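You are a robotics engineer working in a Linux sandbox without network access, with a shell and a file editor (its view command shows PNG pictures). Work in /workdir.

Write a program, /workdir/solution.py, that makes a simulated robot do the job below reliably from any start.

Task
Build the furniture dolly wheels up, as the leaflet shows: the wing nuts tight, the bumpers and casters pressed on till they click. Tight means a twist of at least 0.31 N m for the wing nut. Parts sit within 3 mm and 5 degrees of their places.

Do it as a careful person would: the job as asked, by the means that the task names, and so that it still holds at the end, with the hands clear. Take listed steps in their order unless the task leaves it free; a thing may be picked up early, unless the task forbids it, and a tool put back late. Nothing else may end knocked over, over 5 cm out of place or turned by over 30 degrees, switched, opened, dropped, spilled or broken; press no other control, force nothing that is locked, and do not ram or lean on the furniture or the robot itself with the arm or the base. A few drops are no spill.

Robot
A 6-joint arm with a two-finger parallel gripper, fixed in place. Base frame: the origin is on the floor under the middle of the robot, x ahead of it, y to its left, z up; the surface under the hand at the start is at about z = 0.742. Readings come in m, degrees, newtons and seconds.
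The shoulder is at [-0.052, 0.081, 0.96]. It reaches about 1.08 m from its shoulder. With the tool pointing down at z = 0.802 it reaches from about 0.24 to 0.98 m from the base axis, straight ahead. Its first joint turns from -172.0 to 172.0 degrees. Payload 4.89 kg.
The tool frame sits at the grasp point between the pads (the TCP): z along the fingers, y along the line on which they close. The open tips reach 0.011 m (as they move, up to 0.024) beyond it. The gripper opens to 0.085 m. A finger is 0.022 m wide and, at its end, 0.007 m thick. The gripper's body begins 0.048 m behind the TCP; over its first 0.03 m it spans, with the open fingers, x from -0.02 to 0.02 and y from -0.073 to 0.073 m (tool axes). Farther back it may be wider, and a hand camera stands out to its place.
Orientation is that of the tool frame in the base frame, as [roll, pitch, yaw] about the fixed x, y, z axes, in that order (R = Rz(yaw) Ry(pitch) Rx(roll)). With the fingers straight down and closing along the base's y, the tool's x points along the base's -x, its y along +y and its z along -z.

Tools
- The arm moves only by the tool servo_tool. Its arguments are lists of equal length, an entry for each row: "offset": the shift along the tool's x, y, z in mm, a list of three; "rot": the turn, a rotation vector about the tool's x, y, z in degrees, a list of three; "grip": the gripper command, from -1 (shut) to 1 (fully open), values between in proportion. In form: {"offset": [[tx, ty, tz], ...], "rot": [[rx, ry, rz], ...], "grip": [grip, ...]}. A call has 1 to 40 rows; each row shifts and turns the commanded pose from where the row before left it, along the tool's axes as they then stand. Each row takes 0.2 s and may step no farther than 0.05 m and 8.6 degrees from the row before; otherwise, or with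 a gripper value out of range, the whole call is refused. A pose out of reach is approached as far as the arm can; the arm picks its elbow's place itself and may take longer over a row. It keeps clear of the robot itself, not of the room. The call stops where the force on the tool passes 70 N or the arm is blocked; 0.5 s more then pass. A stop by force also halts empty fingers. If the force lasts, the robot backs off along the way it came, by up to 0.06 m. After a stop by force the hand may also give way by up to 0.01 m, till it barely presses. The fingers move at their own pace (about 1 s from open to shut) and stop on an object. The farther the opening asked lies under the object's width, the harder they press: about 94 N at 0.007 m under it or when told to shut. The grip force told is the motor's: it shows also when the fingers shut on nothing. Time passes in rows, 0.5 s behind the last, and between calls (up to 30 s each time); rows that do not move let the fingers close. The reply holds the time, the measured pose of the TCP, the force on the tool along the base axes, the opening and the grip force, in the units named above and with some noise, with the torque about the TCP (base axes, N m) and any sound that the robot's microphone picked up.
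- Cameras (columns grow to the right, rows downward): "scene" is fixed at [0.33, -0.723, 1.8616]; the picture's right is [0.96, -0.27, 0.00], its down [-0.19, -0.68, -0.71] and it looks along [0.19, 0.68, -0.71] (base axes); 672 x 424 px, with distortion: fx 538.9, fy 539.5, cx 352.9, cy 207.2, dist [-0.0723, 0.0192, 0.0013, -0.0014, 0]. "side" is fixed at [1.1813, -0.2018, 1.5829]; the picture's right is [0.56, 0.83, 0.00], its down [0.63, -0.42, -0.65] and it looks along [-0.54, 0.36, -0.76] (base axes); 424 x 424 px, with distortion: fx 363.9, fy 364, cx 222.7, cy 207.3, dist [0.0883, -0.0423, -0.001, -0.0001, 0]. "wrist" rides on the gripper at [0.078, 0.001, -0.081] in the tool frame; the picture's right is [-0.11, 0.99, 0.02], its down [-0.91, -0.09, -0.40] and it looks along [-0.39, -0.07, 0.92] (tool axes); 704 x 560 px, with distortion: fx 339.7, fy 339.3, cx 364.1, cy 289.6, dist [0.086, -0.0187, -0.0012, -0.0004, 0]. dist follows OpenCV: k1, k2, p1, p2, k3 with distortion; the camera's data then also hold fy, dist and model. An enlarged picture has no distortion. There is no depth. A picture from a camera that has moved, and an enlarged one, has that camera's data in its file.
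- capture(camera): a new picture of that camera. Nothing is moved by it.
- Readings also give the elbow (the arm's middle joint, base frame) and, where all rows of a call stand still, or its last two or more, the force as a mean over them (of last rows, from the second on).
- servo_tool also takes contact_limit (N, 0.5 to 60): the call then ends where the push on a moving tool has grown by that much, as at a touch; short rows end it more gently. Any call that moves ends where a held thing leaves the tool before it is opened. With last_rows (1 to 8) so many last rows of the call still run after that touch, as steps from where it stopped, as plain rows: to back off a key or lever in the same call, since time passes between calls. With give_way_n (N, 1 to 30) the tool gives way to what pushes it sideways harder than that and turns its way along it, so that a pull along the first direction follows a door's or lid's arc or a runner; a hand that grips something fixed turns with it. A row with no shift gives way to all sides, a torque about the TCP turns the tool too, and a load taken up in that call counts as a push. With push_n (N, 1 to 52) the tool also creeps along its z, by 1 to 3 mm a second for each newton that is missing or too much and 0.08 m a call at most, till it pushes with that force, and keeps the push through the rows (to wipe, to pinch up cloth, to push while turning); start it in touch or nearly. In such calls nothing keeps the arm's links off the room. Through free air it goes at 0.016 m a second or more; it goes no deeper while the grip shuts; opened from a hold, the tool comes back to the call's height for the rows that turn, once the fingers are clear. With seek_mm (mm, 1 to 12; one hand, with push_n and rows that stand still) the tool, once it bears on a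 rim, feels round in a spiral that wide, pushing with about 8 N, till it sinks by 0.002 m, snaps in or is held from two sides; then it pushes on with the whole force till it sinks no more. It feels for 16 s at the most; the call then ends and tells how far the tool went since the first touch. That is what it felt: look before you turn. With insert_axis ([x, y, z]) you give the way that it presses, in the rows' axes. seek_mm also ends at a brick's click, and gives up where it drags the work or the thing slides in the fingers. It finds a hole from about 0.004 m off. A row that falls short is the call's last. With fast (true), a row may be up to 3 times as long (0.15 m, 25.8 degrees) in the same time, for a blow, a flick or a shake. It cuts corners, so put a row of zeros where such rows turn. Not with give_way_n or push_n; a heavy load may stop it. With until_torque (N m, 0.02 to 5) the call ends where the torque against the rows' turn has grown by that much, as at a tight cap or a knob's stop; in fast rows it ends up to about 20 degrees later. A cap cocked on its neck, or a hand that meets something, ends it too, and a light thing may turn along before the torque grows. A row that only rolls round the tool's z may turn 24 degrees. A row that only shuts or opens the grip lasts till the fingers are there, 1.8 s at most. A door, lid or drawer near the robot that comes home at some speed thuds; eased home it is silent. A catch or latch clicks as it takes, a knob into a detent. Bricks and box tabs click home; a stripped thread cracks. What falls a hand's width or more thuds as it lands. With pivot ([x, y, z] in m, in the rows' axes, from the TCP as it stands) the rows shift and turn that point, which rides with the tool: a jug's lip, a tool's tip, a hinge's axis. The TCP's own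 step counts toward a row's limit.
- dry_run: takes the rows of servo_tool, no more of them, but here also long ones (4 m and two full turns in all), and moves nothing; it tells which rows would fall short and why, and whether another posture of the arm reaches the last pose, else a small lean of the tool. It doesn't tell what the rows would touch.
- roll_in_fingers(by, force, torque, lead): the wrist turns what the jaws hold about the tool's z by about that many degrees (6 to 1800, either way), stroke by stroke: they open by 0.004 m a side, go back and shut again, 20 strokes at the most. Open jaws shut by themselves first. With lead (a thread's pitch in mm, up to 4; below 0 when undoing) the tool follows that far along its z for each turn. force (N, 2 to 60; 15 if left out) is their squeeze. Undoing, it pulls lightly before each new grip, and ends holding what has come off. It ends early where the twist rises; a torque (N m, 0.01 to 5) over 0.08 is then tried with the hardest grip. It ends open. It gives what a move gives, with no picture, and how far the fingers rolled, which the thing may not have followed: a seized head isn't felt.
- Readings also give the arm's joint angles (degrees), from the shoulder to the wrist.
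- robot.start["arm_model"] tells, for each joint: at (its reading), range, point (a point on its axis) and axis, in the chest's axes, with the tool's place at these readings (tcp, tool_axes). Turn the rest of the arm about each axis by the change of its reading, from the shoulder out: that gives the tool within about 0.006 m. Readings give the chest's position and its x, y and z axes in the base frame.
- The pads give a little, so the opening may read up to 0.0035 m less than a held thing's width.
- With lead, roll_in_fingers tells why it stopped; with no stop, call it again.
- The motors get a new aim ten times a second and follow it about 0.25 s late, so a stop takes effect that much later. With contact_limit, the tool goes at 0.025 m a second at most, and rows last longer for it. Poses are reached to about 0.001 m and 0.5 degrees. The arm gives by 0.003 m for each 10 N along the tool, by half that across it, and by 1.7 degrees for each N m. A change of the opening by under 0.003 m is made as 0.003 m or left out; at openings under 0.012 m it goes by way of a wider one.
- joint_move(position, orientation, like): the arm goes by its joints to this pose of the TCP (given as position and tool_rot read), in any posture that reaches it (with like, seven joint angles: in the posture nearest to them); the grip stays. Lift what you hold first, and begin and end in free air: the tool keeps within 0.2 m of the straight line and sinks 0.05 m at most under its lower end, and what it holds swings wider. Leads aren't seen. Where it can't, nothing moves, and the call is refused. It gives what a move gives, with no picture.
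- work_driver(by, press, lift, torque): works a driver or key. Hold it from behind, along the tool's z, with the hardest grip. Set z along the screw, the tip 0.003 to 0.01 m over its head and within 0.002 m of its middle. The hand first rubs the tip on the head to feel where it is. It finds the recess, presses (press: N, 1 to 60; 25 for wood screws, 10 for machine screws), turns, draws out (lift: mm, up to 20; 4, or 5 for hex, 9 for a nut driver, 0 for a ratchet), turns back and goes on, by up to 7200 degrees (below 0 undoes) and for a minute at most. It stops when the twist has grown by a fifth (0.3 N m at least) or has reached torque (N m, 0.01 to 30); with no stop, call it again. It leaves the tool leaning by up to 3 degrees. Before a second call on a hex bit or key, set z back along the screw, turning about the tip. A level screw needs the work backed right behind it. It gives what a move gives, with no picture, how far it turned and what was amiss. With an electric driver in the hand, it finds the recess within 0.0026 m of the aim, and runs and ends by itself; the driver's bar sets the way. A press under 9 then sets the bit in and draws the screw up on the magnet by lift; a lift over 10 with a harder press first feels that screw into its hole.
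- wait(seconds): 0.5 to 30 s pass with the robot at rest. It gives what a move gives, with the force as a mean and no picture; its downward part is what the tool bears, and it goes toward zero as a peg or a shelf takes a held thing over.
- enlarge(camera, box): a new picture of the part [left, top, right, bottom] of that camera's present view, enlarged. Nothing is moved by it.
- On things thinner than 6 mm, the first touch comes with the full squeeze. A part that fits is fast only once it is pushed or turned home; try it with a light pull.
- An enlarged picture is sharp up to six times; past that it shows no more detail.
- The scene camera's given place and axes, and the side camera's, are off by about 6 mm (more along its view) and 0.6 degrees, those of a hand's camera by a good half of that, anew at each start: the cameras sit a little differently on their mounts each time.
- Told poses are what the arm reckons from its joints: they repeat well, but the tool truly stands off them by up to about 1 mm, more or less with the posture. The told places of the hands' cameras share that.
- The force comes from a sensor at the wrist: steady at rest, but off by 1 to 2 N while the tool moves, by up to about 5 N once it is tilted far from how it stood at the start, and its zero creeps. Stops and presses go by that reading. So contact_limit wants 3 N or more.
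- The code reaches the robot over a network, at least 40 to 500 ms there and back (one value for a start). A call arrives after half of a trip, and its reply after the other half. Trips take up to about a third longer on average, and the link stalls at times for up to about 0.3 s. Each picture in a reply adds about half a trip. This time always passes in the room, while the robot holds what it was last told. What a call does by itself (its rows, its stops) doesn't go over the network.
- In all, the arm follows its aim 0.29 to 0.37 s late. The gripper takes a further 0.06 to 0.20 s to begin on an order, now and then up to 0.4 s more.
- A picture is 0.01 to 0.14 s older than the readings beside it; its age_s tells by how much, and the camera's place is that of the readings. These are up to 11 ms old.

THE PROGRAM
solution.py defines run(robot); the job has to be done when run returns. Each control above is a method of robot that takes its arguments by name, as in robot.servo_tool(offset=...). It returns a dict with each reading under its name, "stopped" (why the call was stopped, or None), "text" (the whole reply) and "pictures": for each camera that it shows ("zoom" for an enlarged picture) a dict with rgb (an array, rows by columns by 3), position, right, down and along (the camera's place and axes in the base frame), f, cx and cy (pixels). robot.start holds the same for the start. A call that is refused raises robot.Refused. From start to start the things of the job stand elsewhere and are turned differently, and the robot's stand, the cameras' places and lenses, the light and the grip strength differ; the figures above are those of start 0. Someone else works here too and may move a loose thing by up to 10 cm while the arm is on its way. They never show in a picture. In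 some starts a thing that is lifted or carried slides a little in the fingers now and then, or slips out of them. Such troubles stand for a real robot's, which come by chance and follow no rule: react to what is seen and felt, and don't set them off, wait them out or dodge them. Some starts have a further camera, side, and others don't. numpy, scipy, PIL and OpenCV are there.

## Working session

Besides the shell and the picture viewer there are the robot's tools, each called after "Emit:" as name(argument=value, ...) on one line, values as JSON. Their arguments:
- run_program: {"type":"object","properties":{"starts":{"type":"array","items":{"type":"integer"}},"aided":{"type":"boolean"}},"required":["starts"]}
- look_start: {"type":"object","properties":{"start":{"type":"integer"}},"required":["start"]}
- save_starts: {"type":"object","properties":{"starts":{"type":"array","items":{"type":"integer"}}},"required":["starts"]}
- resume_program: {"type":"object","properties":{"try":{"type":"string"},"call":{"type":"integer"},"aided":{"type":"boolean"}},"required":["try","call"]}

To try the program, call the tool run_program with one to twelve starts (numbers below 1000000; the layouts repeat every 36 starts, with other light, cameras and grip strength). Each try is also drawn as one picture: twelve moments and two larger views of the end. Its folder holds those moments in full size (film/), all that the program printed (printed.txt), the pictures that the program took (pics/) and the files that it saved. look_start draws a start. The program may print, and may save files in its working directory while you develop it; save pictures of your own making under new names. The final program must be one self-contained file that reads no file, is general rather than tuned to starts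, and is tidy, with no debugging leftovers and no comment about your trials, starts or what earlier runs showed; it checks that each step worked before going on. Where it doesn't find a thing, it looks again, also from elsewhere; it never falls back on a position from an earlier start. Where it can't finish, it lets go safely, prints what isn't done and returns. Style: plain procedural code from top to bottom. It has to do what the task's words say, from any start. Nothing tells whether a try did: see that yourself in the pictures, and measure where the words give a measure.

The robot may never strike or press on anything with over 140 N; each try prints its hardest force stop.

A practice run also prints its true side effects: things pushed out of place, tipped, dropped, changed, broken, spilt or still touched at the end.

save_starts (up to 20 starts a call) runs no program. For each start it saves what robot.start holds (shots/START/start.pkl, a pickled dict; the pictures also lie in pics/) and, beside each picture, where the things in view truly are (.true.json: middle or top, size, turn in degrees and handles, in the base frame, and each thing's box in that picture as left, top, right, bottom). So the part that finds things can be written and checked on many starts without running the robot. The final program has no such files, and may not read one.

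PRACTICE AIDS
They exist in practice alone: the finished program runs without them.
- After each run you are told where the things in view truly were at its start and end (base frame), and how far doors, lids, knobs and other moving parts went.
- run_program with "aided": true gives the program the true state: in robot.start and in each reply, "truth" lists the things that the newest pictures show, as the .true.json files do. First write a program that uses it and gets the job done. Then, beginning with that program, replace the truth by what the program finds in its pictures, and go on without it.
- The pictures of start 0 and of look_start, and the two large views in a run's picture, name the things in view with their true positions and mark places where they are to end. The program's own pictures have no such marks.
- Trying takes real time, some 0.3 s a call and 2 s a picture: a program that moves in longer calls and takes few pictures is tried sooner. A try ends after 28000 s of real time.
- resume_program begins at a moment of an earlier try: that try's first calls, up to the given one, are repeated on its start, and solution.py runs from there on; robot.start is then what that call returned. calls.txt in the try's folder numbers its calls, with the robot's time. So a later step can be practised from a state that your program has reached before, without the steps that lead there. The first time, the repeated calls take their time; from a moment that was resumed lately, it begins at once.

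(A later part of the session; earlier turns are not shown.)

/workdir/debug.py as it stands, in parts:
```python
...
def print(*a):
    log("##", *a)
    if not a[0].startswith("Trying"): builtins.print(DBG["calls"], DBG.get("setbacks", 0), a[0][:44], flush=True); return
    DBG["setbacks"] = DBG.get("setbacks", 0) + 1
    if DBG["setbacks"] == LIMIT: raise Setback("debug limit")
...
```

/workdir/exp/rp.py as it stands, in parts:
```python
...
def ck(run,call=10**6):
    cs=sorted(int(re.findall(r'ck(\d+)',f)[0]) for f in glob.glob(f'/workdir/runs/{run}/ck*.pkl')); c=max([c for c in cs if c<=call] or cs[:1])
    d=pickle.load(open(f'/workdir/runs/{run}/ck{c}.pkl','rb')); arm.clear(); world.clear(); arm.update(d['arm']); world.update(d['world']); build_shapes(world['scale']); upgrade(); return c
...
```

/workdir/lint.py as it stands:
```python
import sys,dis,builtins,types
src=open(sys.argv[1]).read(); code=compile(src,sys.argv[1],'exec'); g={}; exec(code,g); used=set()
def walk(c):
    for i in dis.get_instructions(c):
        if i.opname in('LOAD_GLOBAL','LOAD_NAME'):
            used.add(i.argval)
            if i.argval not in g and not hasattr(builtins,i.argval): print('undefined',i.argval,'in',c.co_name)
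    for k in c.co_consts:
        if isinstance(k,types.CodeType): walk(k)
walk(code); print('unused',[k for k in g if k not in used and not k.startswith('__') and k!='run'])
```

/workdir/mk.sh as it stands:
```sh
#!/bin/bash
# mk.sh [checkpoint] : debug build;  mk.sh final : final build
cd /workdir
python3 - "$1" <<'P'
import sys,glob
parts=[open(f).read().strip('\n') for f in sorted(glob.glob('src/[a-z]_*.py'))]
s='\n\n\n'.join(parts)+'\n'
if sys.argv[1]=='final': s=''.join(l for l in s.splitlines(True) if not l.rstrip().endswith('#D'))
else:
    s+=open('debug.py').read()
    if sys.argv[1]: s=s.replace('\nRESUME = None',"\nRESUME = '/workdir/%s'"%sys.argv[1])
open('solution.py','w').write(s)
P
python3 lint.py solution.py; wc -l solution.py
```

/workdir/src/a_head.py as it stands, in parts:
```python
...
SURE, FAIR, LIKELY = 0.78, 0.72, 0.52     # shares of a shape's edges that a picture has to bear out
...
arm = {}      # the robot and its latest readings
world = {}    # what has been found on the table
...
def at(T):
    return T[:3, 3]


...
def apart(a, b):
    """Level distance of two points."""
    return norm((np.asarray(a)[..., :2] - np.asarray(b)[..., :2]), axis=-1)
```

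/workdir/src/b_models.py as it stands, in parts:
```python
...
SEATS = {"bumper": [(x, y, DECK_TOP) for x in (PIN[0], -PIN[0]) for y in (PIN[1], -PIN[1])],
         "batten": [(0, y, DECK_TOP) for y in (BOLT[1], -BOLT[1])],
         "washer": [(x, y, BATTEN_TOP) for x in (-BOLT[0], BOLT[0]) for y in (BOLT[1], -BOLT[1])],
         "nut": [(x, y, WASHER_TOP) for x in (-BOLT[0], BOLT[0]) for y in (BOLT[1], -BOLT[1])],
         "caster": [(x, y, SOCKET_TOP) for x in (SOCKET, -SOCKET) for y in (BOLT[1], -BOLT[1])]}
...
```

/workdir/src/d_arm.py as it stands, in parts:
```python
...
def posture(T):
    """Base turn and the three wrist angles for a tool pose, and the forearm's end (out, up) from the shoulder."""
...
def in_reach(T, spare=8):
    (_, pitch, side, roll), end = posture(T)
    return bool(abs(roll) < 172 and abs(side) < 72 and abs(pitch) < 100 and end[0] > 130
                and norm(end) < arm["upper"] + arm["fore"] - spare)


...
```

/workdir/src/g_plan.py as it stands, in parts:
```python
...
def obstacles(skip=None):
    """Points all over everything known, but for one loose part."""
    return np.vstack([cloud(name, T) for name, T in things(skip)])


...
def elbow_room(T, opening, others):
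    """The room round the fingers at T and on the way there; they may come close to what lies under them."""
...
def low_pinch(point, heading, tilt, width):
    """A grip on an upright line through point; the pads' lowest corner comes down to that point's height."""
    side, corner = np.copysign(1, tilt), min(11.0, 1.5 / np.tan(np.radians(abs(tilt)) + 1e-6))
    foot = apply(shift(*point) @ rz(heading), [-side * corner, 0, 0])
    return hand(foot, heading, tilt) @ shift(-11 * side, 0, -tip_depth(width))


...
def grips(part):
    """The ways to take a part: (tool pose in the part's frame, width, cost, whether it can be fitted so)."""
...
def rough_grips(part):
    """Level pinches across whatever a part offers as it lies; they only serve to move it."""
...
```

```bash
cd /workdir && cp solution.py final_2.py && cat exp/rp.py; cat pm.py; cat lg.sh; cat sb.sh; cat src/b_models.py | sed -n 1,175p; head -5 runs/055_start31/calls.txt
```

```text
exec(open('/workdir/exp/off.py').read())
import os,re
def log(*a): print(*a)
def picmap(run):
    R=f'/workdir/runs/{run}'
    calls=[int(l.split()[0]) for l in open(R+'/calls.txt') if 'enlarge' in l]
    files=sorted(glob.glob(R+'/pics/*_zoom.png'),key=lambda f:int(os.path.basename(f).split('_')[0]))
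    return dict(zip(calls[len(calls)-len(files):],files))
def ck(run,call=10**6):
    cs=sorted(int(re.findall(r'ck(\d+)',f)[0]) for f in glob.glob(f'/workdir/runs/{run}/ck*.pkl')); c=max([c for c in cs if c<=call] or cs[:1])
    d=pickle.load(open(f'/workdir/runs/{run}/ck{c}.pkl','rb')); arm.clear(); world.clear(); arm.update(d['arm']); world.update(d['world']); build_shapes(world['scale']); upgrade(); return c
def picture(run,call):
    f=picmap(run)[call]; p=json.load(open(f[:-3]+'json')); p['rgb']=cv2.imread(f)[...,::-1].copy(); return p
def pview(run,call):
    p=picture(run,call); return sight(told_pose(p)@inv(arm['mount']),p)
import sys; exec(open('/workdir/exp/rp.py').read())
# pm.py cols scale run call call ... [run call ...]
cols,sc=int(sys.argv[1]),float(sys.argv[2]); ims=[]
for a in sys.argv[3:]:
    if '_' in a: run=a; M=picmap(run); continue
    cs=[c for c in M if int(a.split('-')[0])<=c<=int(a.split('-')[-1])]
    for c in cs:
        im=cv2.resize(cv2.imread(M[c])[...,::-1],None,fx=sc,fy=sc,interpolation=cv2.INTER_AREA); cv2.putText(im,f'{run[4:]} {c}',(4,14),0,0.5,(255,255,0),1); ims.append(im)
save(ims,'/workdir/v/a.png',cols)
#!/bin/bash
# lg.sh run from to
awk -v a=$2 -v b=$3 '$1>=a && $1<=b' /workdir/runs/$1/log.txt | grep -v -e stroke -e checkpoint | sed 's/; the commanded pose.*\x27\]/]/; s/  */ /g' | cut -c1-${4:-150}
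#!/bin/bash
# sb.sh batch : setbacks of each run, short
for r in /workdir/runs/$1_*; do echo -n "$(basename $r): "; grep -h '##' $r/log.txt | grep -v "not on its place" | sed -E 's/ [0-9]+s ## (Trying again: )?(the )?/ /; s/ out of the fingers//; s/forced drop/FD/; s/is not where it was seen/moved/; s/fingers did not shut on the/noshut/; s/\.$//' | tr '\n' ';' | cut -c1-${2:-700}; echo; done

# ---------------------------------------------------------------- edge models
# A convex solid is a stack of closed outlines. A shape holds points along the edges of its
# solids and of its holes, each with the normals of the two faces that meet there.

def lathe(profile, T=np.eye(4), sides=40):
    a = np.arange(sides) * 2 * np.pi / sides
    unit_ring = np.c_[np.cos(a), np.sin(a)] / np.cos(np.pi / sides)
    return apply(T, [np.c_[r * unit_ring, np.full(sides, z)] for r, z in profile])


def prism(outline, low, high, T=np.eye(4)):
    return apply(T, [[(x, y, z) for x, y in outline] for z in (low, high)])


def block(x0, x1, y0, y1, z0, z1):
    return prism([(x0, y0), (x1, y0), (x1, y1), (x0, y1)], z0, z1)


def hole(radius, T):
    """A circle on the face that looks along the z of T."""
    return lathe([(radius, 0)], T)[0], T[:3, 2]


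def skin(stack, spacing):
    """Points all over a solid's faces."""
    bottom, top = (np.broadcast_to(ring.mean(0), ring.shape) for ring in (stack[0], stack[-1]))
    rings, points = [bottom, *stack, top], []
    for a, b in zip(rings, rings[1:]):
        layers = np.linspace(a, b, int(norm(b - a, axis=1).max() / spacing) + 2)
        for here, ahead in zip(layers.swapaxes(0, 1), np.roll(layers, -1, 1).swapaxes(0, 1)):
            points.append(np.linspace(here, ahead, int(norm(ahead - here, axis=1).max() / spacing) + 2).reshape(-1, 3))
    return np.vstack(points)


def make_shape(solids, holes=(), scale=1.0, spacing=2.5, middle=None):
    """solids: (stack of outlines, weight of each outline's edge); holes count fully."""
    edges, planes = [], []
    for stack, weights in solids:
        stack = stack * scale
        weights = np.broadcast_to(weights, len(stack))
        ahead = np.roll(stack, -1, axis=1)
        walls = unit(np.cross(ahead[:-1] - stack[:-1], stack[1:] - stack[:-1]))
        cap = np.broadcast_to(unit(np.cross(stack[0], ahead[0]).sum(0)), (1,) + stack.shape[1:])
        normals = np.concatenate([cap, walls, cap])
        corners = np.concatenate([stack[:1], stack])
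        normals = normals * np.sign(((corners - stack.mean(axis=(0, 1))) * normals).sum(2, keepdims=True))
        faces = np.concatenate([normals, (corners * normals).sum(2, keepdims=True)], axis=2)
        planes.append(np.vstack([faces[0, :1], faces[-1, :1], faces[1:-1].reshape(-1, 4)]))
        for i, k in np.ndindex(stack.shape[:2]):
            edges.append((stack[i, k], ahead[i, k], normals[i, k], normals[i + 1, k], weights[i], False))
            if i:
                edges.append((stack[i - 1, k], stack[i, k], normals[i, k - 1], normals[i, k],
                              (weights[i - 1] + weights[i]) / 2, False))
    for ring, normal in holes:
        edges += [(a * scale, b * scale, normal, normal, 1.0, True) for a, b in zip(ring, np.roll(ring, -1, 0))]
    rows = []
    for a, b, left, right, weight, drawn in edges:
        count = max(1, round(norm(b - a) / spacing))
        rest = np.r_[unit(b - a), left, right, weight, drawn or left @ right < 0.9]
        rows += [np.concatenate([a + (b - a) * (k + 0.5) / count, rest]) for k in range(count)]
    rows = np.array(rows)
    points = rows[:, :3]
    middle = (points.min(0) + points.max(0)) / 2 if middle is None else np.array(middle) * scale
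    cloud = np.vstack([points[rows[:, 13] > 0]] + [skin(stack * scale, spacing) for stack, _ in solids])
    cloud = cloud[np.unique(np.round(cloud / max(spacing, 3.5)), axis=0, return_index=True)[1]]
    return dict(points=points, along=rows[:, 3:6], left=rows[:, 6:9], right=rows[:, 9:12], weight=rows[:, 12],
                crease=rows[:, 13] > 0, planes=planes, middle=middle, radius=norm(points - middle, axis=1).max(),
                cloud=cloud, tree=KDTree(cloud))


def joined(shape, other, T, weight):
    """A shape with another one fixed to it in pose T."""
    R = T[:3, :3].T
    added = dict(points=apply(T, other["points"]), cloud=apply(T, other["cloud"]),
                 along=other["along"] @ R, left=other["left"] @ R, right=other["right"] @ R,
                 weight=weight * other["weight"], crease=other["crease"])
    planes = [np.c_[faces[:, :3] @ R, faces[:, 3] + faces[:, :3] @ R @ at(T)] for faces in other["planes"]]
    both = {key: np.concatenate([shape[key], added[key]]) for key in added}
    return dict(shape, planes=shape["planes"] + planes, **both)


CORNERS = ((1, 1), (-1, 1), (-1, -1), (1, -1))
PIN, BOLT, SOCKET = (176, 111), (48, 62), 128     # places on the deck and along a batten
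DECK_TOP, BATTEN_TOP, SOCKET_TOP, WASHER_TOP = 18, 42, 44, 44
PIN_TOP, BOLT_TOP, STEM = 32.3, 55.5, 21
AXLE = (12, 0, 40)
RACK_BOARD, RACK_POST, RACK_BAR = 8, 20, 24         # heights on the rack that holds washers and casters
RACK_HOLES, RACK_ROW = -76.5, (-120, -40, 40, 120)
PIN_PROFILE = [(4, DECK_TOP), (4, PIN_TOP - 2.5), (2.3, PIN_TOP)]
BOLT_PROFILE = [(4, DECK_TOP), (4, BOLT_TOP - 1.5), (2.75, BOLT_TOP)]
# The parts in the leaflet's order, with their places on the deck; and how far over its place each first meets it.
SEATS = {"bumper": [(x, y, DECK_TOP) for x in (PIN[0], -PIN[0]) for y in (PIN[1], -PIN[1])],
         "batten": [(0, y, DECK_TOP) for y in (BOLT[1], -BOLT[1])],
         "washer": [(x, y, BATTEN_TOP) for x in (-BOLT[0], BOLT[0]) for y in (BOLT[1], -BOLT[1])],
         "nut": [(x, y, WASHER_TOP) for x in (-BOLT[0], BOLT[0]) for y in (BOLT[1], -BOLT[1])],
         "caster": [(x, y, SOCKET_TOP) for x in (SOCKET, -SOCKET) for y in (BOLT[1], -BOLT[1])]}
ENTRY = {"bumper": 14.3, "batten": 37.5, "washer": 13.5, "nut": 11.5, "caster": STEM}


def deck_shape(scale):
    rim = [(173 * sx + 16.9 * np.cos(a), 108 * sy + 16.9 * np.sin(a))
           for k, (sx, sy) in enumerate(CORNERS) for a in np.radians(np.arange(0, 91, 15) + 90 * k)]
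    posts = [(lathe(profile, shift(x * sx, y * sy, 0), 16), (0, 0.3, 1))
             for (x, y), profile in ((PIN, PIN_PROFILE), (BOLT, BOLT_PROFILE)) for sx, sy in CORNERS]
    return make_shape([(prism(rim, 0, DECK_TOP - 0.2), (0.1, 0.5))] + posts, scale=scale, spacing=6)


def build_shapes(scale):
    """All parts of the kit keep their proportions; scale is the size of this one."""
    def add(name, solids, holes=(), spacing=2.5, middle=None):
        shapes[name] = make_shape(solids, holes, scale, spacing, middle)

    shapes["deck"] = shapes["dolly"] = deck_shape(scale)    # the dolly grows as parts are fitted
    add("pin", [(lathe(PIN_PROFILE, sides=24), (0.3, 0.3, 1))], spacing=1)
    add("bolt", [(lathe([(4, 46)] + BOLT_PROFILE[1:], sides=24), (0, 0.4, 1))], spacing=1)
    add("bumper", [(lathe([(20, 0), (22, 3), (22, 13), (20, 16)]), (0.7, 0.4, 0.6, 1))],
        [hole(4.3, shift(0, 0, 16)), hole(5.8, rx(180))])    # its hole is countersunk underneath
    add("washer", [(lathe([(15, 0), (15, 2)]), (0.3, 1))], [hole(4.5, shift(0, 0, 2))])
    wing = [(7, 2), (17, 7), (21, 16), (18.8, 22), (13, 21.2), (7, 11.5)]
    add("nut", [(lathe([(9.5, 0), (8, 12)]), (0.3, 1))]
        + [(prism(wing, -1.75, 1.75, rz(a) @ rx(90)), 0.6) for a in (0, 180)],
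        [hole(4.27, shift(0, 0, 12)), hole(4.27, rx(180))], 1.5)
    ends = [shift(side * SOCKET, 0, 26) for side in (1, -1)]
    flange = [(12.85, -2), (12, 0)]
    add("socket", [(lathe(flange, shift(0, 0, SOCKET_TOP)), (0.3, 1))], [hole(7.25, shift(0, 0, SOCKET_TOP))])
    add("batten", [(block(-150, 150, -20, 20, 0, 23.9), (0.3, 1))] + [(lathe(flange, T), (0.3, 1)) for T in ends],
        [hole(4.6, shift(side * BOLT[0], 0, 24)) for side in (1, -1)] + [hole(7.25, T) for T in ends], 4)
    fork = [(6.3, 48.7), (-13.8, 20.2), (-13.8, 9.5), (14.9, 9.5), (22.9, 40.1), (18, 48.7)]
    head = [(lathe([(11.8, 0), (16, 3.1), (16, 11.2)]), 0.5),
            (lathe([(21.9, -9.7), (24.9, -5.9), (24.9, 5.9), (21.9, 9.7)], shift(*AXLE) @ rx(90)), 1)]
    head += [(prism(fork, side * 11, side * 13.8, rx(90)), (0.4, 1)) for side in (1, -1)]
    hubs = [hole(15, shift(*AXLE) @ rx(a) @ shift(0, 0, 9.7)) for a in (90, -90)]
    add("caster", head + [(lathe([(3.1, -STEM), (4.95, 3 - STEM), (4.95, 0)], sides=20), (1, 0.5, 0.5))], hubs,
        middle=AXLE)
    add("caster head", head, hubs)
    add("rack", [(block(-107, 92, -154, 154, 0, RACK_BOARD), (0.3, 1)),
                 (block(-107, -47, -154, 154, RACK_BOARD, RACK_BAR), (0.2, 0.7))]
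        + [(lathe([(7, RACK_BOARD), (7, RACK_POST)], shift(0, y, 0), 16), 0) for y in RACK_ROW],
        [hole(5.5, shift(RACK_HOLES, y, RACK_BAR)) for y in RACK_ROW], 5)
    shapes["leaflet"] = make_shape([(prism([(0, 0), (280, 0), (170, 272), (120, 272)], -218, 218, rz(90) @ rx(90)), 1)],
                                   spacing=10)


def hidden(planes, points, eye):
    """Which of the points are covered, seen from eye, by convex solids given as their planes."""
    covered = np.zeros(len(points), bool)
    for faces in planes:
        start = points @ faces[:, :3].T - faces[:, 3] + 0.2
        slope = faces[:, :3] @ eye - faces[:, 3] + 0.2 - start
        cut = -start / np.where(abs(slope) < 1e-9, 1e-9, slope)
        covered |= np.where(slope < 0, cut, 0).max(1, initial=0) < np.where(slope >= 0, cut, 1).min(1, initial=1)
    return covered


def tip_depth(gap):
    """How far the fingertips reach beyond the TCP at this opening."""
    return np.sqrt(57 ** 2 - (gap / 2 - 6) ** 2) - 33


def finger_boxes(gap):
    """The fingers as boxes (x0, x1, y0, y1, z0, z1) in the tool frame."""
    tip, y = tip_depth(gap), gap / 2
    one = [(-11.5, 11.5, y, y + 7.5, tip - 38, tip), (-9, 9, y + 2, y + 16, tip - 38, tip - 9),
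           (-15, 15, y, y + 21, tip - 62, tip - 37), (-20, 20, y + 2, y + 36, tip - 90, tip - 48)]
    return one + [(x0, x1, -y1, -y0, z0, z1) for x0, x1, y0, y1, z0, z1 in one]


def finger_planes(gap):
    """The fingers and the palm, as they screen the hand camera."""
    axes = np.array([[-1, 0, 0], [1, 0, 0], [0, -1, 0], [0, 1, 0], [0, 0, -1], [0, 0, 1]])
    palm = (-38, 38, -45, 45, -90, -63)
    return [np.c_[axes, np.array(box) * axes.sum(1) + 1.5] for box in finger_boxes(gap) + [palm]]
1 2.7 s servo_tool
2 2.8 s enlarge
3 7.2 s servo_tool
4 7.3 s enlarge
5 11.6 s servo_tool
```

```bash
cd /workdir && ./mk.sh
```

```text
unused []
2065 solution.py
```

Emit:
run_program(starts=[31,33])

```text
start 31: the program ran to its end; ended at 1575 s after 1012 calls; force stops 0; side effects: none; picture: runs/056_start31/film.png
truly, at the start (base frame, m): caster batten middle [0.507, 0.521, 0.745], turned 26.0 degrees; caster batten middle [0.457, 0.603, 0.745], turned 18.0 degrees; washer middle [0.734, -0.017, 0.753], turned -56.0 degrees; washer middle [0.801, 0.024, 0.753], turned -50.0 degrees; washer middle [0.866, 0.063, 0.753], turned -67.0 degrees; washer middle [0.933, 0.103, 0.753], turned 137.0 degrees; corner bumper middle [0.518, 0.772, 0.74], turned 56.0 degrees; wing nut middle [0.789, -0.157, 0.743], turned -146.0 degrees; caster middle [0.518, 0.268, 0.748], turned 151.0 degrees; corner bumper middle [0.387, 0.697, 0.74], turned 77.0 degrees; wing nut middle [0.886, -0.092, 0.743], turned 156.0 degrees; caster middle [0.876, 0.356, 0.748], turned 94.0 degrees; corner bumper middle [0.267, 0.737, 0.74], turned -26.0 degrees; wing nut middle [0.922, 0.269, 0.743], turned 21.0 degrees; caster middle [0.614, 0.079, 0.748], turned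 -61.0 degrees; corner bumper middle [0.728, 0.785, 0.74], turned -127.0 degrees
truly, at the end (base frame, m): caster batten middle [0.723, 0.361, 0.763], turned -60.0 degrees; caster batten middle [0.619, 0.301, 0.763], turned -60.0 degrees; washer middle [0.7, 0.402, 0.774], turned -16.0 degrees; washer middle [0.595, 0.341, 0.774], turned -9.0 degrees; washer middle [0.747, 0.321, 0.774], turned -58.0 degrees; washer middle [0.642, 0.26, 0.774], turned 146.0 degrees; corner bumper middle [0.679, 0.533, 0.758], turned 46.0 degrees; wing nut middle [0.7, 0.402, 0.786], turned 5.0 degrees; caster middle [0.683, 0.19, 0.789], turned -60.0 degrees; corner bumper middle [0.664, 0.129, 0.758], turned 17.0 degrees; wing nut middle [0.596, 0.341, 0.786], turned 34.0 degrees; caster middle [0.663, 0.466, 0.789], turned -60.0 degrees; corner bumper middle [0.85, 0.237, 0.758], turned -76.0 degrees; wing nut middle [0.747, 0.321, 0.786], turned 175.0 degrees; caster middle [0.787, 0.25, 0.789], turned -60.0 degrees; corner bumper middle [0.492, 0.425, 0.758], turned -139.0 degrees
1012 3 The dolly is built.

start 33: the program ran to its end; ended at 2629 s after 928 calls; force stops 0; side effects: none; picture: runs/056_start33/film.png
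truly, at the start (base frame, m): caster batten middle [0.367, 0.679, 0.751], turned 43.0 degrees; caster batten middle [0.458, 0.942, 0.751], turned 145.0 degrees; washer middle [0.735, 0.121, 0.76], turned 122.0 degrees; washer middle [0.801, 0.181, 0.76], turned -60.0 degrees; washer middle [0.863, 0.241, 0.76], turned 137.0 degrees; washer middle [0.924, 0.301, 0.76], turned -45.0 degrees; corner bumper middle [0.272, 0.744, 0.746], turned 148.0 degrees; wing nut middle [1.027, 0.182, 0.749], turned 22.0 degrees; caster middle [0.565, 0.244, 0.754], turned -4.0 degrees; corner bumper middle [0.385, 0.82, 0.746], turned 85.0 degrees; wing nut middle [1.062, 0.25, 0.749], turned -110.0 degrees; caster middle [0.744, 0.238, 0.778], turned -46.0 degrees; corner bumper middle [0.174, 0.806, 0.746], turned -160.0 degrees; wing nut middle [0.826, 0.002, 0.749], turned -48.0 degrees; caster middle [1.021, 0.412, 0.754], turned 6.0 degrees; corner bumper middle [0.289, 0.96, 0.746], turned 145.0 degrees
truly, at the end (base frame, m): caster batten middle [0.636, 0.533, 0.771], turned -46.0 degrees; caster batten middle [0.458, 0.942, 0.751], turned 145.0 degrees; washer middle [0.735, 0.121, 0.76], turned 122.0 degrees; washer middle [0.801, 0.181, 0.76], turned -60.0 degrees; washer middle [0.863, 0.241, 0.76], turned 137.0 degrees; washer middle [0.924, 0.301, 0.76], turned -45.0 degrees; corner bumper middle [0.806, 0.433, 0.765], turned 112.0 degrees; wing nut middle [1.027, 0.182, 0.749], turned 22.0 degrees; caster middle [0.565, 0.244, 0.754], turned -4.0 degrees; corner bumper middle [0.542, 0.708, 0.765], turned 69.0 degrees; wing nut middle [1.062, 0.25, 0.749], turned -110.0 degrees; caster middle [0.744, 0.238, 0.778], turned -46.0 degrees; corner bumper middle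 [0.633, 0.267, 0.765], turned 80.0 degrees; wing nut middle [0.826, 0.002, 0.749], turned -48.0 degrees; caster middle [1.021, 0.412, 0.754], turned 6.0 degrees; corner bumper middle [0.369, 0.541, 0.765], turned 120.0 degrees
926 22 Giving up: debug limit.
928 22 Not done: 1 x batten, 4 x washer, 4 x nut, 4
```

```bash
cd /workdir && ./sb.sh 056 1500; grep -n "batten" runs/056_start33/log.txt | cut -c1-190 | head -60
```

```text
056_start31: 716 arm was stopped on its way;728 arm was stopped on its way;876 caster slipped;1012 The dolly is built;

056_start33: 220 bumper slipped;390 batten moved;417 batten moved;496 batten moved;514 batten moved;534 noshut batten;629 fingertips missed the batten;651 batten moved;718 batten moved;744 noshut batten;765 noshut batten;788 batten moved;824 fingertips missed the batten;843 there is no room for the fingers;850 fingertips missed the batten;887 there is no room for the fingers;893 there is no room for the fingers;900 there is no room for the fingers;907 there is no room for the fingers;913 there is no room for the fingers;926 batten is caught;926 Giving up: debug limit;928 Not done: 1 x batten, 4 x washer, 4 x nut, 4 x caster;

16:77 71s found batten [-291.5  -24.8    0. ] 1.0 0.98
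17:79 71s found batten [-291.6  -24.9    0. ] 1.0 0.98
20:96 86s found batten [-417.4  224.1    0. ] 1.0 0.98
118:329 338s plan batten [-291.  -25.    0.] 43.23 11.5 0.01 [55.  0. -0. 12.] [33.  0.  0. 79.]
119:332 342s confirm batten [ 0.6 -0.   0. ] [ 0. -0.  0.] 0.97
120:334 343s confirm batten [-0.1 -0.1  0. ] [ 0. -0. -0.] 0.95
121:336 348s gripped batten 43.2 43.23 37.2 [ 0.3 -0.1  0.5]
128:351 367s on seat batten [ 0.6 -0.4  0. ] [ 0.   0.  -0.3] 0.97
130:351 367s plan batten [-418.  224.    0.] None True
131:351 367s plan batten [-418.  224.    0.] None False
132:367 384s found batten [-418.  224.    0.] 1.0 0.97
133:367 384s plan batten [-418.  224.    0.] None True
134:367 384s plan batten [-418.  224.    0.] None False
135:370 392s lead batten 0.83
136:376 406s inspect batten [ 415.3 -221.    16.9] 0.8 True [[-0.69, 0.07, 0.72, 649.55], [0.72, 0.08, 0.69, 88.51], [-0.01, 0.99, -0.1, 776.4]]
137:379 440s lead batten 0.93
138:385 471s inspect batten [-5.8 98.9 47.7] 0.87 True [[-0.69, 0.7, 0.2, 633.1], [0.72, 0.67, 0.18, 527.0], [-0.0, 0.27, -0.96, 802.94]]
139:385 471s found batten [ 3.5 60.9 65.6] -0.96 0.87
140:385 471s plan batten [ 3. 61. 66.] 43.23 7.11 97.54 [ 36.  17. -10.  82.] False
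141:388 507s confirm batten [-6.2 -0.7  0. ] [-0.  -0.  -0.1] 0.54
142:390 508s confirm batten [-1.1 -1.2 -0. ] [-0. -0.  0.] 0.48
143:390 508s ## Trying again: the batten is not where it was seen.
145:397 514s lead batten 0.78
146:403 539s inspect batten [-44.7 141.6  34.2] 0.74 True [[-0.69, 0.06, -0.72, 661.78], [0.72, 0.12, -0.68, 562.83], [0.05, -0.99, -0.13, 838.39]]
147:403 539s lead batten 0.78
148:409 574s inspect batten [ 31.4 146.5  48.9] 0.7 True [[0.68, -0.7, 0.21, 704.76], [-0.73, -0.67, 0.14, 585.13], [0.05, -0.25, -0.97, 773.16]]
149:409 574s lead batten 0.77
150:415 609s inspect batten [-18.4 117.7   8.3] 0.91 True [[-0.68, 0.67, 0.29, 669.83], [0.73, 0.65, 0.22, 547.87], [-0.04, 0.36, -0.93, 782.32]]
151:415 609s found batten [ 14.  101.8  44.9] -0.93 0.91
152:415 609s plan batten [ 14. 102.  45.] None True
153:415 609s plan batten [ 14. 102.  45.] [38.6 46.   0. ] False
154:417 641s confirm batten [ 0.5 -0.7  0. ] [-0.  -0.  -0.7] 0.13
155:417 641s ## Trying again: the batten is not where it was seen.
157:424 645s lead batten 0.84
158:430 670s inspect batten [ -8.8 244.7  76.8] 0.93 True [[-0.55, 0.81, 0.21, 784.07], [0.84, 0.53, 0.14, 676.67], [0.0, 0.25, -0.97, 772.82]]
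159:430 670s found batten [  0.6 273.5  35.4] -0.97 0.93
160:430 670s plan batten [  1. 273.  35.] None True
169:447 718s plan batten [  1. 273.  35.] None True
170:447 718s plan batten [  1. 273.  35.] None False
171:463 736s found batten [-417.9  224.2    0. ] 1.0 0.98
172:463 736s plan batten [-418.  224.    0.] None True
173:463 736s plan batten [-418.  224.    0.] None False
174:466 744s lead batten 0.75
175:472 759s inspect batten [267.2 -21.1  21.1] 0.76 True [[0.7, 0.17, 0.69, 767.29], [0.71, -0.03, -0.71, 254.41], [-0.1, 0.98, -0.14, 785.97]]
176:472 759s lead batten 0.75
177:478 797s inspect batten [477.6 -14.4   9.8] 0.73 True [[0.72, 0.68, -0.14, 907.53], [0.7, -0.7, 0.15, 110.97], [-0.0, -0.21, -0.98, 766.43]]
178:481 831s lead batten 0.85
179:487 863s inspect batten [225.5 -46.6  26.6] 0.72 True [[0.72, 0.67, 0.19, 702.38], [0.7, -0.69, -0.18, 290.07], [0.01, 0.26, -0.96, 776.28]]
180:487 863s lead batten 0.82
181:493 899s inspect batten [  -4.3 -123.    21. ] 0.87 True [[0.69, -0.05, -0.72, 507.02], [-0.72, -0.03, -0.69, 412.62], [0.01, 1.0, -0.06, 761.82]]
182:493 899s found batten [  -1.7 -109.3   24.4] -0.06 0.87
183:493 899s plan batten [  -2. -109.   24.] 25.94 5.0 28.94 [20. -7. 23. 64.] False
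184:496 934s confirm batten [ 7.9  0.3 -0. ] [ 0.   0.  -1.4] 0.36
185:496 934s ## Trying again: the batten is not where it was seen.
187:503 941s lead batten 0.89
188:509 964s inspect batten [ -35.5 -209.3   67. ] 0.83 True [[-0.7, -0.03, 0.72, 357.86], [0.72, -0.09, 0.69, 375.14], [0.05, 1.0, 0.08, 819.97]]
189:509 964s found batten [ -78.3 -242.6   82.6] 0.08 0.83
190:509 964s plan batten [ -78. -243.   83.] 25.94 40.0 24.81 [34.  4.  3. 80.] False
191:512 999s confirm batten [-9.7  0.2  0. ] [-0.   0.   0.2] 0.7
192:514 1000s confirm batten [-0.  -0.3 -0. ] [0.  0.  0.3] 0.26
```

```bash
cd /workdir && cat exp/off.py && cat > exp/t33.py <<'E'
exec(open('/workdir/exp/rp.py').read())
np.set_printoptions(precision=1,suppress=True)
print(ck('056_start33',351))
print({k:arm[k] for k in ('base','upper','fore','aside','neck','hand')}, world['level'], world['scale'])
for part in world['loose']:
    print(part['kind'], at(part['T']), apart(at(part['T']),arm['base']))
part=[p for p in world['loose'] if p['kind']=='batten'][0]
others=obstacles(part)
res=[]
for grip,width,cost,fits in grips(part)+rough_grips(part):
    T=part['T']@grip
    if T[2,2]<-0.55:
        res.append((arm['upper']+arm['fore']-norm(posture(T)[1]), posture(T)[0], fits, at(grip), elbow_room(T,width+14,others)))
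res.sort(key=lambda r:-r[0])
for r in res[:12]: print(r)
E
python3 exp/t33.py
```

```text
import pickle,glob,json,sys,time
for f in sorted(glob.glob('/workdir/src/[a-z]_*.py')): exec(compile(open(f).read(),f,'exec'))
np.set_printoptions(precision=2,suppress=True,linewidth=170)
sys.path.insert(0,'/workdir')
DATA={int(p.split('start')[1].split('/')[0]):p for p in sorted(glob.glob('/workdir/runs/01[2-4]_start*/data.pkl'))}
cur={}
def load(n):
    d=pickle.load(open(DATA[n],'rb')); arm.clear(); arm.update(d['arm']); world.clear(); world.update(d['world']); build_shapes(world['scale'])
    for V in d['V']: V['big']['rgb']=cv2.imdecode(V['big']['jpg'],1)
    cur.update(d=d,V=d['V'][1],n=n); return d
def truth(n):
    th={}
    for f in glob.glob(f'/workdir/shots/{n}/pics/*.true.json'):
        for t in json.load(open(f))['things']: th[tuple(t['centre'])]=t
    return list(th.values())
class Fake:
    def enlarge(s,camera,box):
        V=cur['V']; B=V['big']; L=arm['lens']; k=704/(box[2]-box[0]); H=round((box[3]-box[1])*k)
        f=L['f']*k; cx=(L['cx']-box[0])*k; cy=(L['cy']-box[1])*k; q=f/B['f']
        src=B['rgb'] if q>0.7 else cv2.GaussianBlur(B['rgb'],(0,0),0.45/q)
        rgb=V['wide']['rgb'] if k<1.01 else cv2.warpAffine(src,np.array([[q,0,cx-.5-q*B['centre'][0]],[0,q,cy-.5-q*B['centre'][1]]]),(704,H))
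        T=V['wide']['told']
        return dict(pictures=dict(zoom=dict(rgb=rgb,f=f,cx=cx,cy=cy,position=at(T)/1000,right=T[:3,0],down=T[:3,1],along=T[:3,2])))
def goto(k):
    cur['V']=cur['d']['V'][k]; arm['T']=arm['aim']=cur['V']['T']; arm['robot']=Fake()
def draw(img,view,shape,T,col=(255,255,0)):
    p,_,_=outline(shape,T,at(eye_of(view)))
    for u,v in pixels(view,p): cv2.circle(img,(int(u*8+.5),int(v*8+.5)),4,col,-1,cv2.LINE_AA,3)
def save(imgs,out,cols):
    h=max(i.shape[0] for i in imgs); w=max(i.shape[1] for i in imgs); M=np.zeros((h*((len(imgs)+cols-1)//cols),w*cols,3),np.uint8)
    for k,i in enumerate(imgs): M[k//cols*h:k//cols*h+i.shape[0],k%cols*w:k%cols*w+i.shape[1]]=i
    cv2.imwrite(out,M[...,::-1])

def upgrade():
    arm.setdefault("dazzled", False)
    for k, v in {"tried": [], "rack score": 0.7, "bench": world["deck"]}.items(): world.setdefault(k, v)
    for p in world["loose"]: p.setdefault("askew", False)
    if "lost" in world and not isinstance(world["lost"], tuple): world["lost"] = next(k for k in SEATS if free_seats(k)), world["lost"]
    world.setdefault("tight", False)
    world.setdefault("empty", [])
    built, world["built"] = world["built"], []
    for k, T in built: add_built(k, T)
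351
{'base': array([ 60. ,  -0.1, 959.9]), 'upper': np.float64(425.02092274030656), 'fore': np.float64(392.07600828567723), 'aside': np.float64(134.09142500144395), 'neck': np.float64(100.03724001748888), 'hand': np.float64(241.9801737768141)} 737.3912602716568 1.0808520097315015
caster [740.8 242.1 763.4] 722.5517786936832
washer [735.3 122.3 759. ] 686.3072147376017
washer [800.9 182.  759. ] 762.949656156175
nut [826.1   2.6 737.4] 766.133797410772
caster [950.5 138.2 755.1] 901.2266711769025
nut [1027.   183.7  737.4] 984.3544367328813
nut [1062.5  251.9  737.4] 1033.639905563787
batten [458.  943.3 737.4] 1023.9652650136937
washer [862.8 241.7 759. ] 838.4007013390902
washer [924.4 301.3 759. ] 915.4480242198342
nut [785.  545.2 737.4] 907.1581656050064
caster [1015.3  428.1  755.3] 1046.892701486612
caster [562.1 259.5 755. ] 565.247405788641
(np.float64(-76.67352663258612), array([ 47.7,  -5.5,  35.6, -99.4]), True, array([-66. ,   0. ,  29.1]), -1.0)
(np.float64(-76.93289767405656), array([  48.1,   -6.9,   43.6, -100. ]), True, array([-33.8,   0. ,  28.3]), -1.0)
(np.float64(-77.10071324251203), array([ 49.7,  -4.1,  35.8, -96.9]), True, array([-31. ,   0. ,  29.1]), -1.0)
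(np.float64(-77.2076469851985), array([ 49.5,  -5.6,  43.7, -98.1]), True, array([-8.8,  0. , 28.3]), -1.0)
(np.float64(-77.54493583824262), array([48.4, -8.2, 49.5, 79.3]), False, array([-10.9,  -0. ,  29.4]), -1.0)
(np.float64(-77.56539174907903), array([48.7, -7.8, 49.6, 79.8]), False, array([-4.9, -0. , 29.4]), -1.0)
(np.float64(-77.56575781756897), array([48. , -8.6, 49.5, 78.8]), False, array([-16.9,  -0. ,  29.4]), -1.0)
(np.float64(-77.70200690787499), array([  46.1,   -8.8,   43.3, -102.7]), True, array([-68.8,   0. ,  28.3]), -1.0)
(np.float64(-77.97626494572353), array([ 50.4,  -2.2,  23.9, -95.3]), True, array([-62.2,   0. ,  29.4]), -1.0)
(np.float64(-77.97626494572353), array([50.4, -2.2, 23.9, 84.7]), True, array([-62.2,   0. ,  29.4]), -1.0)
(np.float64(-78.11334788500312), array([ 51. ,  -3. ,  34.9, -95.2]), False, array([-11.6,  -0. ,  31.1]), -1.0)
(np.float64(-78.11334788500335), array([51. , -3. , 34.9, 84.8]), False, array([-11.6,  -0. ,  31.1]), -1.0)
```

```bash
cd /workdir && awk '$1>=690 && $1<=900' runs/055_start31/calls.txt | awk '{printf "%s:%s:%s ", $1,int($2),substr($4,1,1)}' | fold -w 220; ls runs/055_start31/film
```

```text
690:1042:s 691:1047:s 692:1049:s 693:1053:s 694:1056:s 695:1060:s 696:1063:s 697:1067:s 698:1070:s 699:1071:s 700:1073:s 701:1074:s 702:1075:s 703:1077:s 704:1078:s 705:1079:s 706:1081:s 707:1082:s 708:1084:s 709:1086:s 
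710:1087:s 711:1087:e 712:1088:e 713:1090:s 714:1091:s 715:1091:e 716:1093:s 717:1093:e 718:1095:s 719:1097:s 720:1097:e 721:1099:s 722:1100:s 723:1102:s 724:1104:s 725:1106:s 726:1106:e 727:1107:e 728:1108:s 729:1109:s 
730:1111:s 731:1111:e 732:1111:e 733:1112:e 734:1112:e 735:1112:e 736:1112:e 737:1127:s 738:1128:s 739:1128:e 740:1129:s 741:1131:s 742:1131:e 743:1150:s 744:1151:s 745:1151:e 746:1152:s 747:1154:s 748:1154:e 749:1173:s 
750:1175:s 751:1175:e 752:1176:s 753:1178:s 754:1178:e 755:1200:s 756:1202:s 757:1202:e 758:1203:s 759:1204:s 760:1204:e 761:1226:s 762:1228:s 763:1228:e 764:1229:s 765:1230:s 766:1230:e 767:1257:s 768:1259:s 769:1259:e 
770:1260:s 771:1260:e 772:1263:s 773:1265:s 774:1265:e 775:1266:s 776:1275:s 777:1276:s 778:1276:e 779:1277:e 780:1277:e 781:1282:s 782:1282:e 783:1284:e 784:1285:e 785:1285:e 786:1286:e 787:1292:s 788:1292:e 789:1292:e 
790:1293:e 791:1294:s 792:1296:s 793:1298:s 794:1300:s 795:1301:s 796:1303:s 797:1309:s 798:1310:s 799:1310:e 800:1311:e 801:1312:s 802:1314:s 803:1314:e 804:1315:s 805:1315:e 806:1318:s 807:1320:s 808:1320:e 809:1322:s 
810:1323:s 811:1327:s 812:1328:e 813:1328:e 814:1328:e 815:1330:s 816:1333:s 817:1334:s 818:1336:s 819:1338:s 820:1340:s 821:1341:s 822:1342:s 823:1344:s 824:1347:s 825:1348:s 826:1348:e 827:1349:e 828:1351:s 829:1352:s 
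830:1353:e 831:1354:s 832:1354:e 833:1356:s 834:1358:s 835:1358:e 836:1360:s 837:1361:s 838:1365:s 839:1367:s 840:1368:s 841:1368:e 842:1369:e 843:1384:s 844:1386:s 845:1386:e 846:1387:s 847:1388:s 848:1388:e 849:1390:s 
850:1391:s 851:1391:e 852:1392:s 853:1394:s 854:1394:e 855:1424:s 856:1425:s 857:1425:e 858:1426:s 859:1426:e 860:1429:s 861:1431:s 862:1431:e 863:1433:s 864:1436:s 865:1437:s 866:1439:s 867:1440:s 868:1441:e 869:1441:e 
870:1460:s 871:1462:s 872:1462:e 873:1463:s 874:1464:s 875:1464:e 876:1486:s 877:1488:s 878:1488:e 879:1489:s 880:1491:s 881:1491:e 882:1495:s 883:1497:s 884:1497:e 885:1498:s 886:1498:e 887:1501:s 888:1502:s 889:1502:e 
890:1504:s 891:1507:s 892:1510:s 893:1511:s 894:1512:s 895:1514:s 896:1515:s 897:1516:e 898:1516:e 899:1521:s 900:1523:s 00_0s.png
01_76s.png
02_196s.png
03_375s.png
04_640s.png
05_878s.png
06_1360s.png
07_1892s.png
08_2338s.png
09_2740s.png
10_3396s.png
11_3788s.png
```

```bash
cd /workdir && cat > exp/t33.py <<'E'
exec(open('/workdir/exp/rp.py').read())
np.set_printoptions(precision=1,suppress=True)
ck('056_start33',351)
for h in (3,18,26):
  print(h,[(tilt,max(r for r in range(800,1200) if in_reach(low_pinch(np.r_[arm['base'][:2]+[r,0],world['level']+h],0,tilt,0),12))) for tilt in (0,15,25,35,44,50,56,62)])
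import re
# farthest parts over all layouts
for n in range(36):
    fs=glob.glob(f'/workdir/runs/*_start{n}/ck*.pkl')+glob.glob(f'/workdir/runs/*_start{n+36}/ck*.pkl')
    fs=[f for f in fs if int(f.split('/')[3][:3])>=30]
    if not fs: continue
    run=sorted(fs)[-1].split('/')[3]
    try: ck(run,0)
    except Exception as e: continue
    print(n,run,arm['base'][:2],{k:int(max([apart(at(p['T']),arm['base']) for p in world['loose'] if p['kind']==k and p['score']>SURE] or [0])) for k in SEATS})
E
python3 exp/t33.py; python3 pm.py 6 0.3 055_start31 711-736 775-792 799-814 826-842
```

```text
3 [(0, 913), (15, 975), (25, 1011), (35, 1041), (44, 1060), (50, 1069), (56, 1074), (62, 1074)]
18 [(0, 912), (15, 974), (25, 1011), (35, 1042), (44, 1062), (50, 1071), (56, 1076), (62, 1077)]
26 [(0, 912), (15, 974), (25, 1011), (35, 1042), (44, 1063), (50, 1072), (56, 1077), (62, 1079)]
0 043_start36 [59.9  0.2] {'bumper': 948, 'batten': 657, 'washer': 767, 'nut': 904, 'caster': 726}
1 043_start37 [59.9  0. ] {'bumper': 990, 'batten': 687, 'washer': 779, 'nut': 940, 'caster': 903}
2 043_start38 [59.8  0. ] {'bumper': 950, 'batten': 732, 'washer': 876, 'nut': 982, 'caster': 960}
3 043_start39 [59.9  0. ] {'bumper': 895, 'batten': 799, 'washer': 853, 'nut': 878, 'caster': 950}
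4 043_start40 [60.  -0.1] {'bumper': 957, 'batten': 718, 'washer': 806, 'nut': 832, 'caster': 897}
5 043_start41 [60.  -0.1] {'bumper': 949, 'batten': 727, 'washer': 704, 'nut': 830, 'caster': 778}
6 043_start42 [60.  0.] {'bumper': 802, 'batten': 867, 'washer': 748, 'nut': 773, 'caster': 889}
7 043_start43 [59.9  0. ] {'bumper': 920, 'batten': 697, 'washer': 641, 'nut': 844, 'caster': 739}
8 043_start44 [60.2 -0.1] {'bumper': 995, 'batten': 954, 'washer': 888, 'nut': 833, 'caster': 1010}
9 043_start45 [60.1  0.1] {'bumper': 939, 'batten': 850, 'washer': 883, 'nut': 1048, 'caster': 961}
10 043_start46 [60.1 -0.1] {'bumper': 980, 'batten': 757, 'washer': 772, 'nut': 896, 'caster': 826}
11 047_start47 [60.2  0. ] {'bumper': 864, 'batten': 768, 'washer': 804, 'nut': 891, 'caster': 884}
12 044_start48 [59.9  0.1] {'bumper': 978, 'batten': 768, 'washer': 783, 'nut': 858, 'caster': 974}
13 044_start49 [59.9 -0.1] {'bumper': 846, 'batten': 575, 'washer': 788, 'nut': 857, 'caster': 739}
14 044_start50 [60.1 -0.2] {'bumper': 975, 'batten': 758, 'washer': 856, 'nut': 918, 'caster': 996}
15 044_start51 [60.  0.] {'bumper': 843, 'batten': 633, 'washer': 764, 'nut': 874, 'caster': 812}
16 044_start52 [60.2 -0.2] {'bumper': 831, 'batten': 824, 'washer': 797, 'nut': 918, 'caster': 796}
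17 044_start53 [60.  0.] {'bumper': 991, 'batten': 760, 'washer': 839, 'nut': 883, 'caster': 975}
18 043_start54 [60.  0.] {'bumper': 836, 'batten': 714, 'washer': 759, 'nut': 943, 'caster': 939}
19 044_start55 [59.9 -0.1] {'bumper': 978, 'batten': 731, 'washer': 888, 'nut': 931, 'caster': 958}
31 056_start31 [59.9  0. ] {'bumper': 1031, 'batten': 722, 'washer': 879, 'nut': 1004, 'caster': 997}
33 056_start33 [60.  -0.1] {'bumper': 987, 'batten': 1023, 'washer': 915, 'nut': 1033, 'caster': 1046}
```

View /workdir/v/a.png

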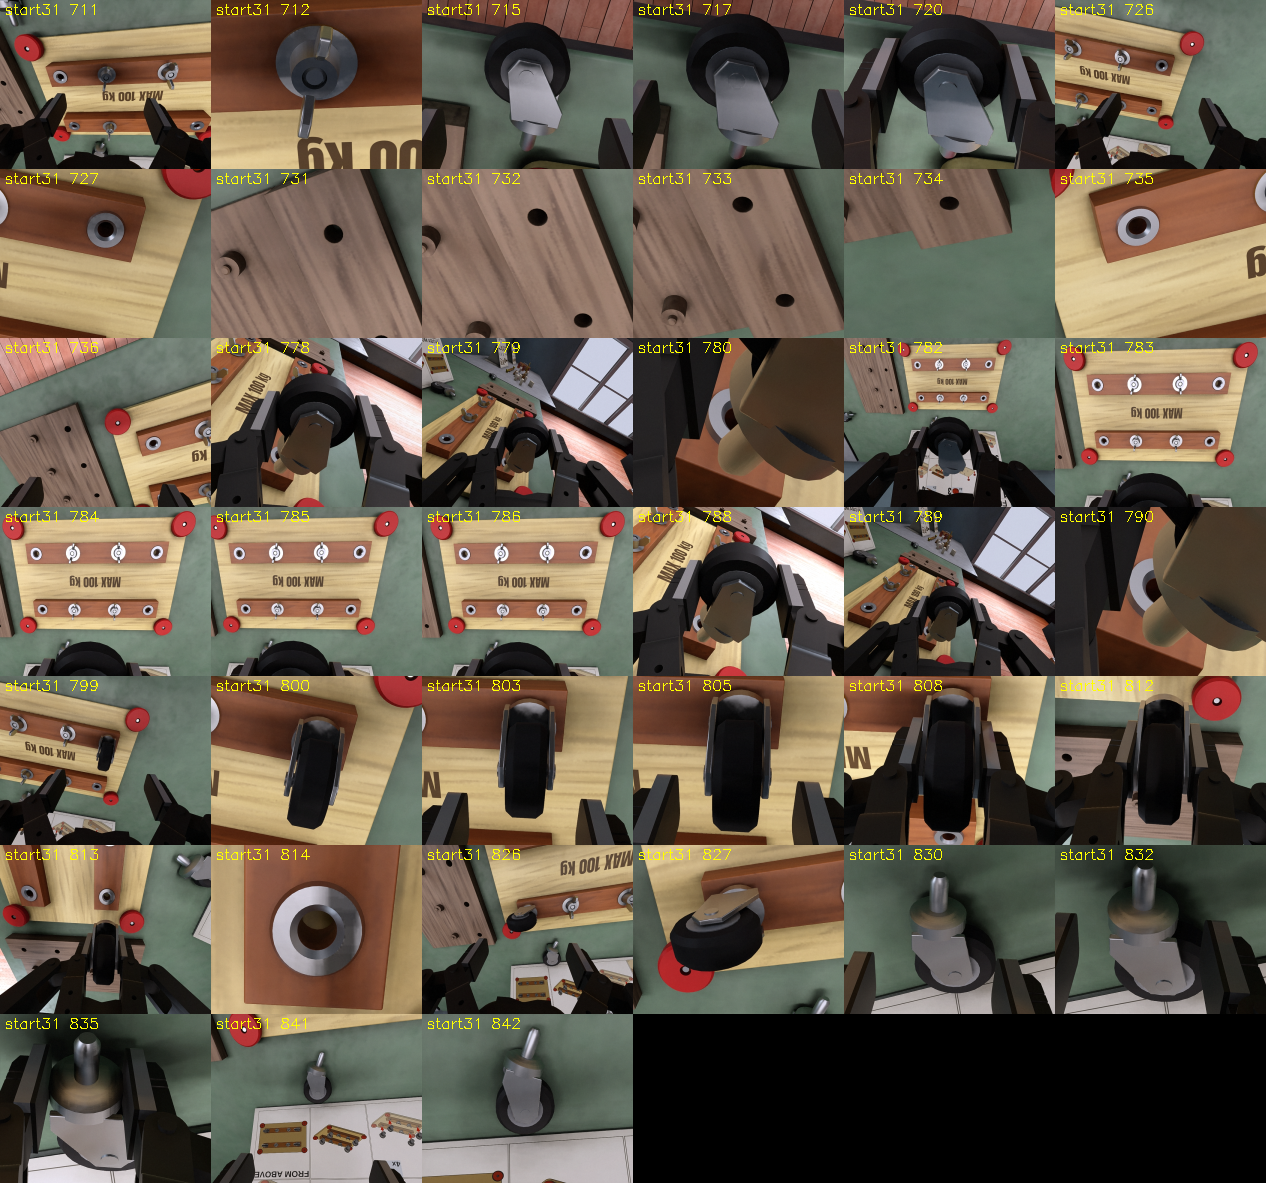

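```bash
cd /workdir && python3 pm.py 7 0.26 055_start31 739-774 845-985
```

```text
(no output)
```

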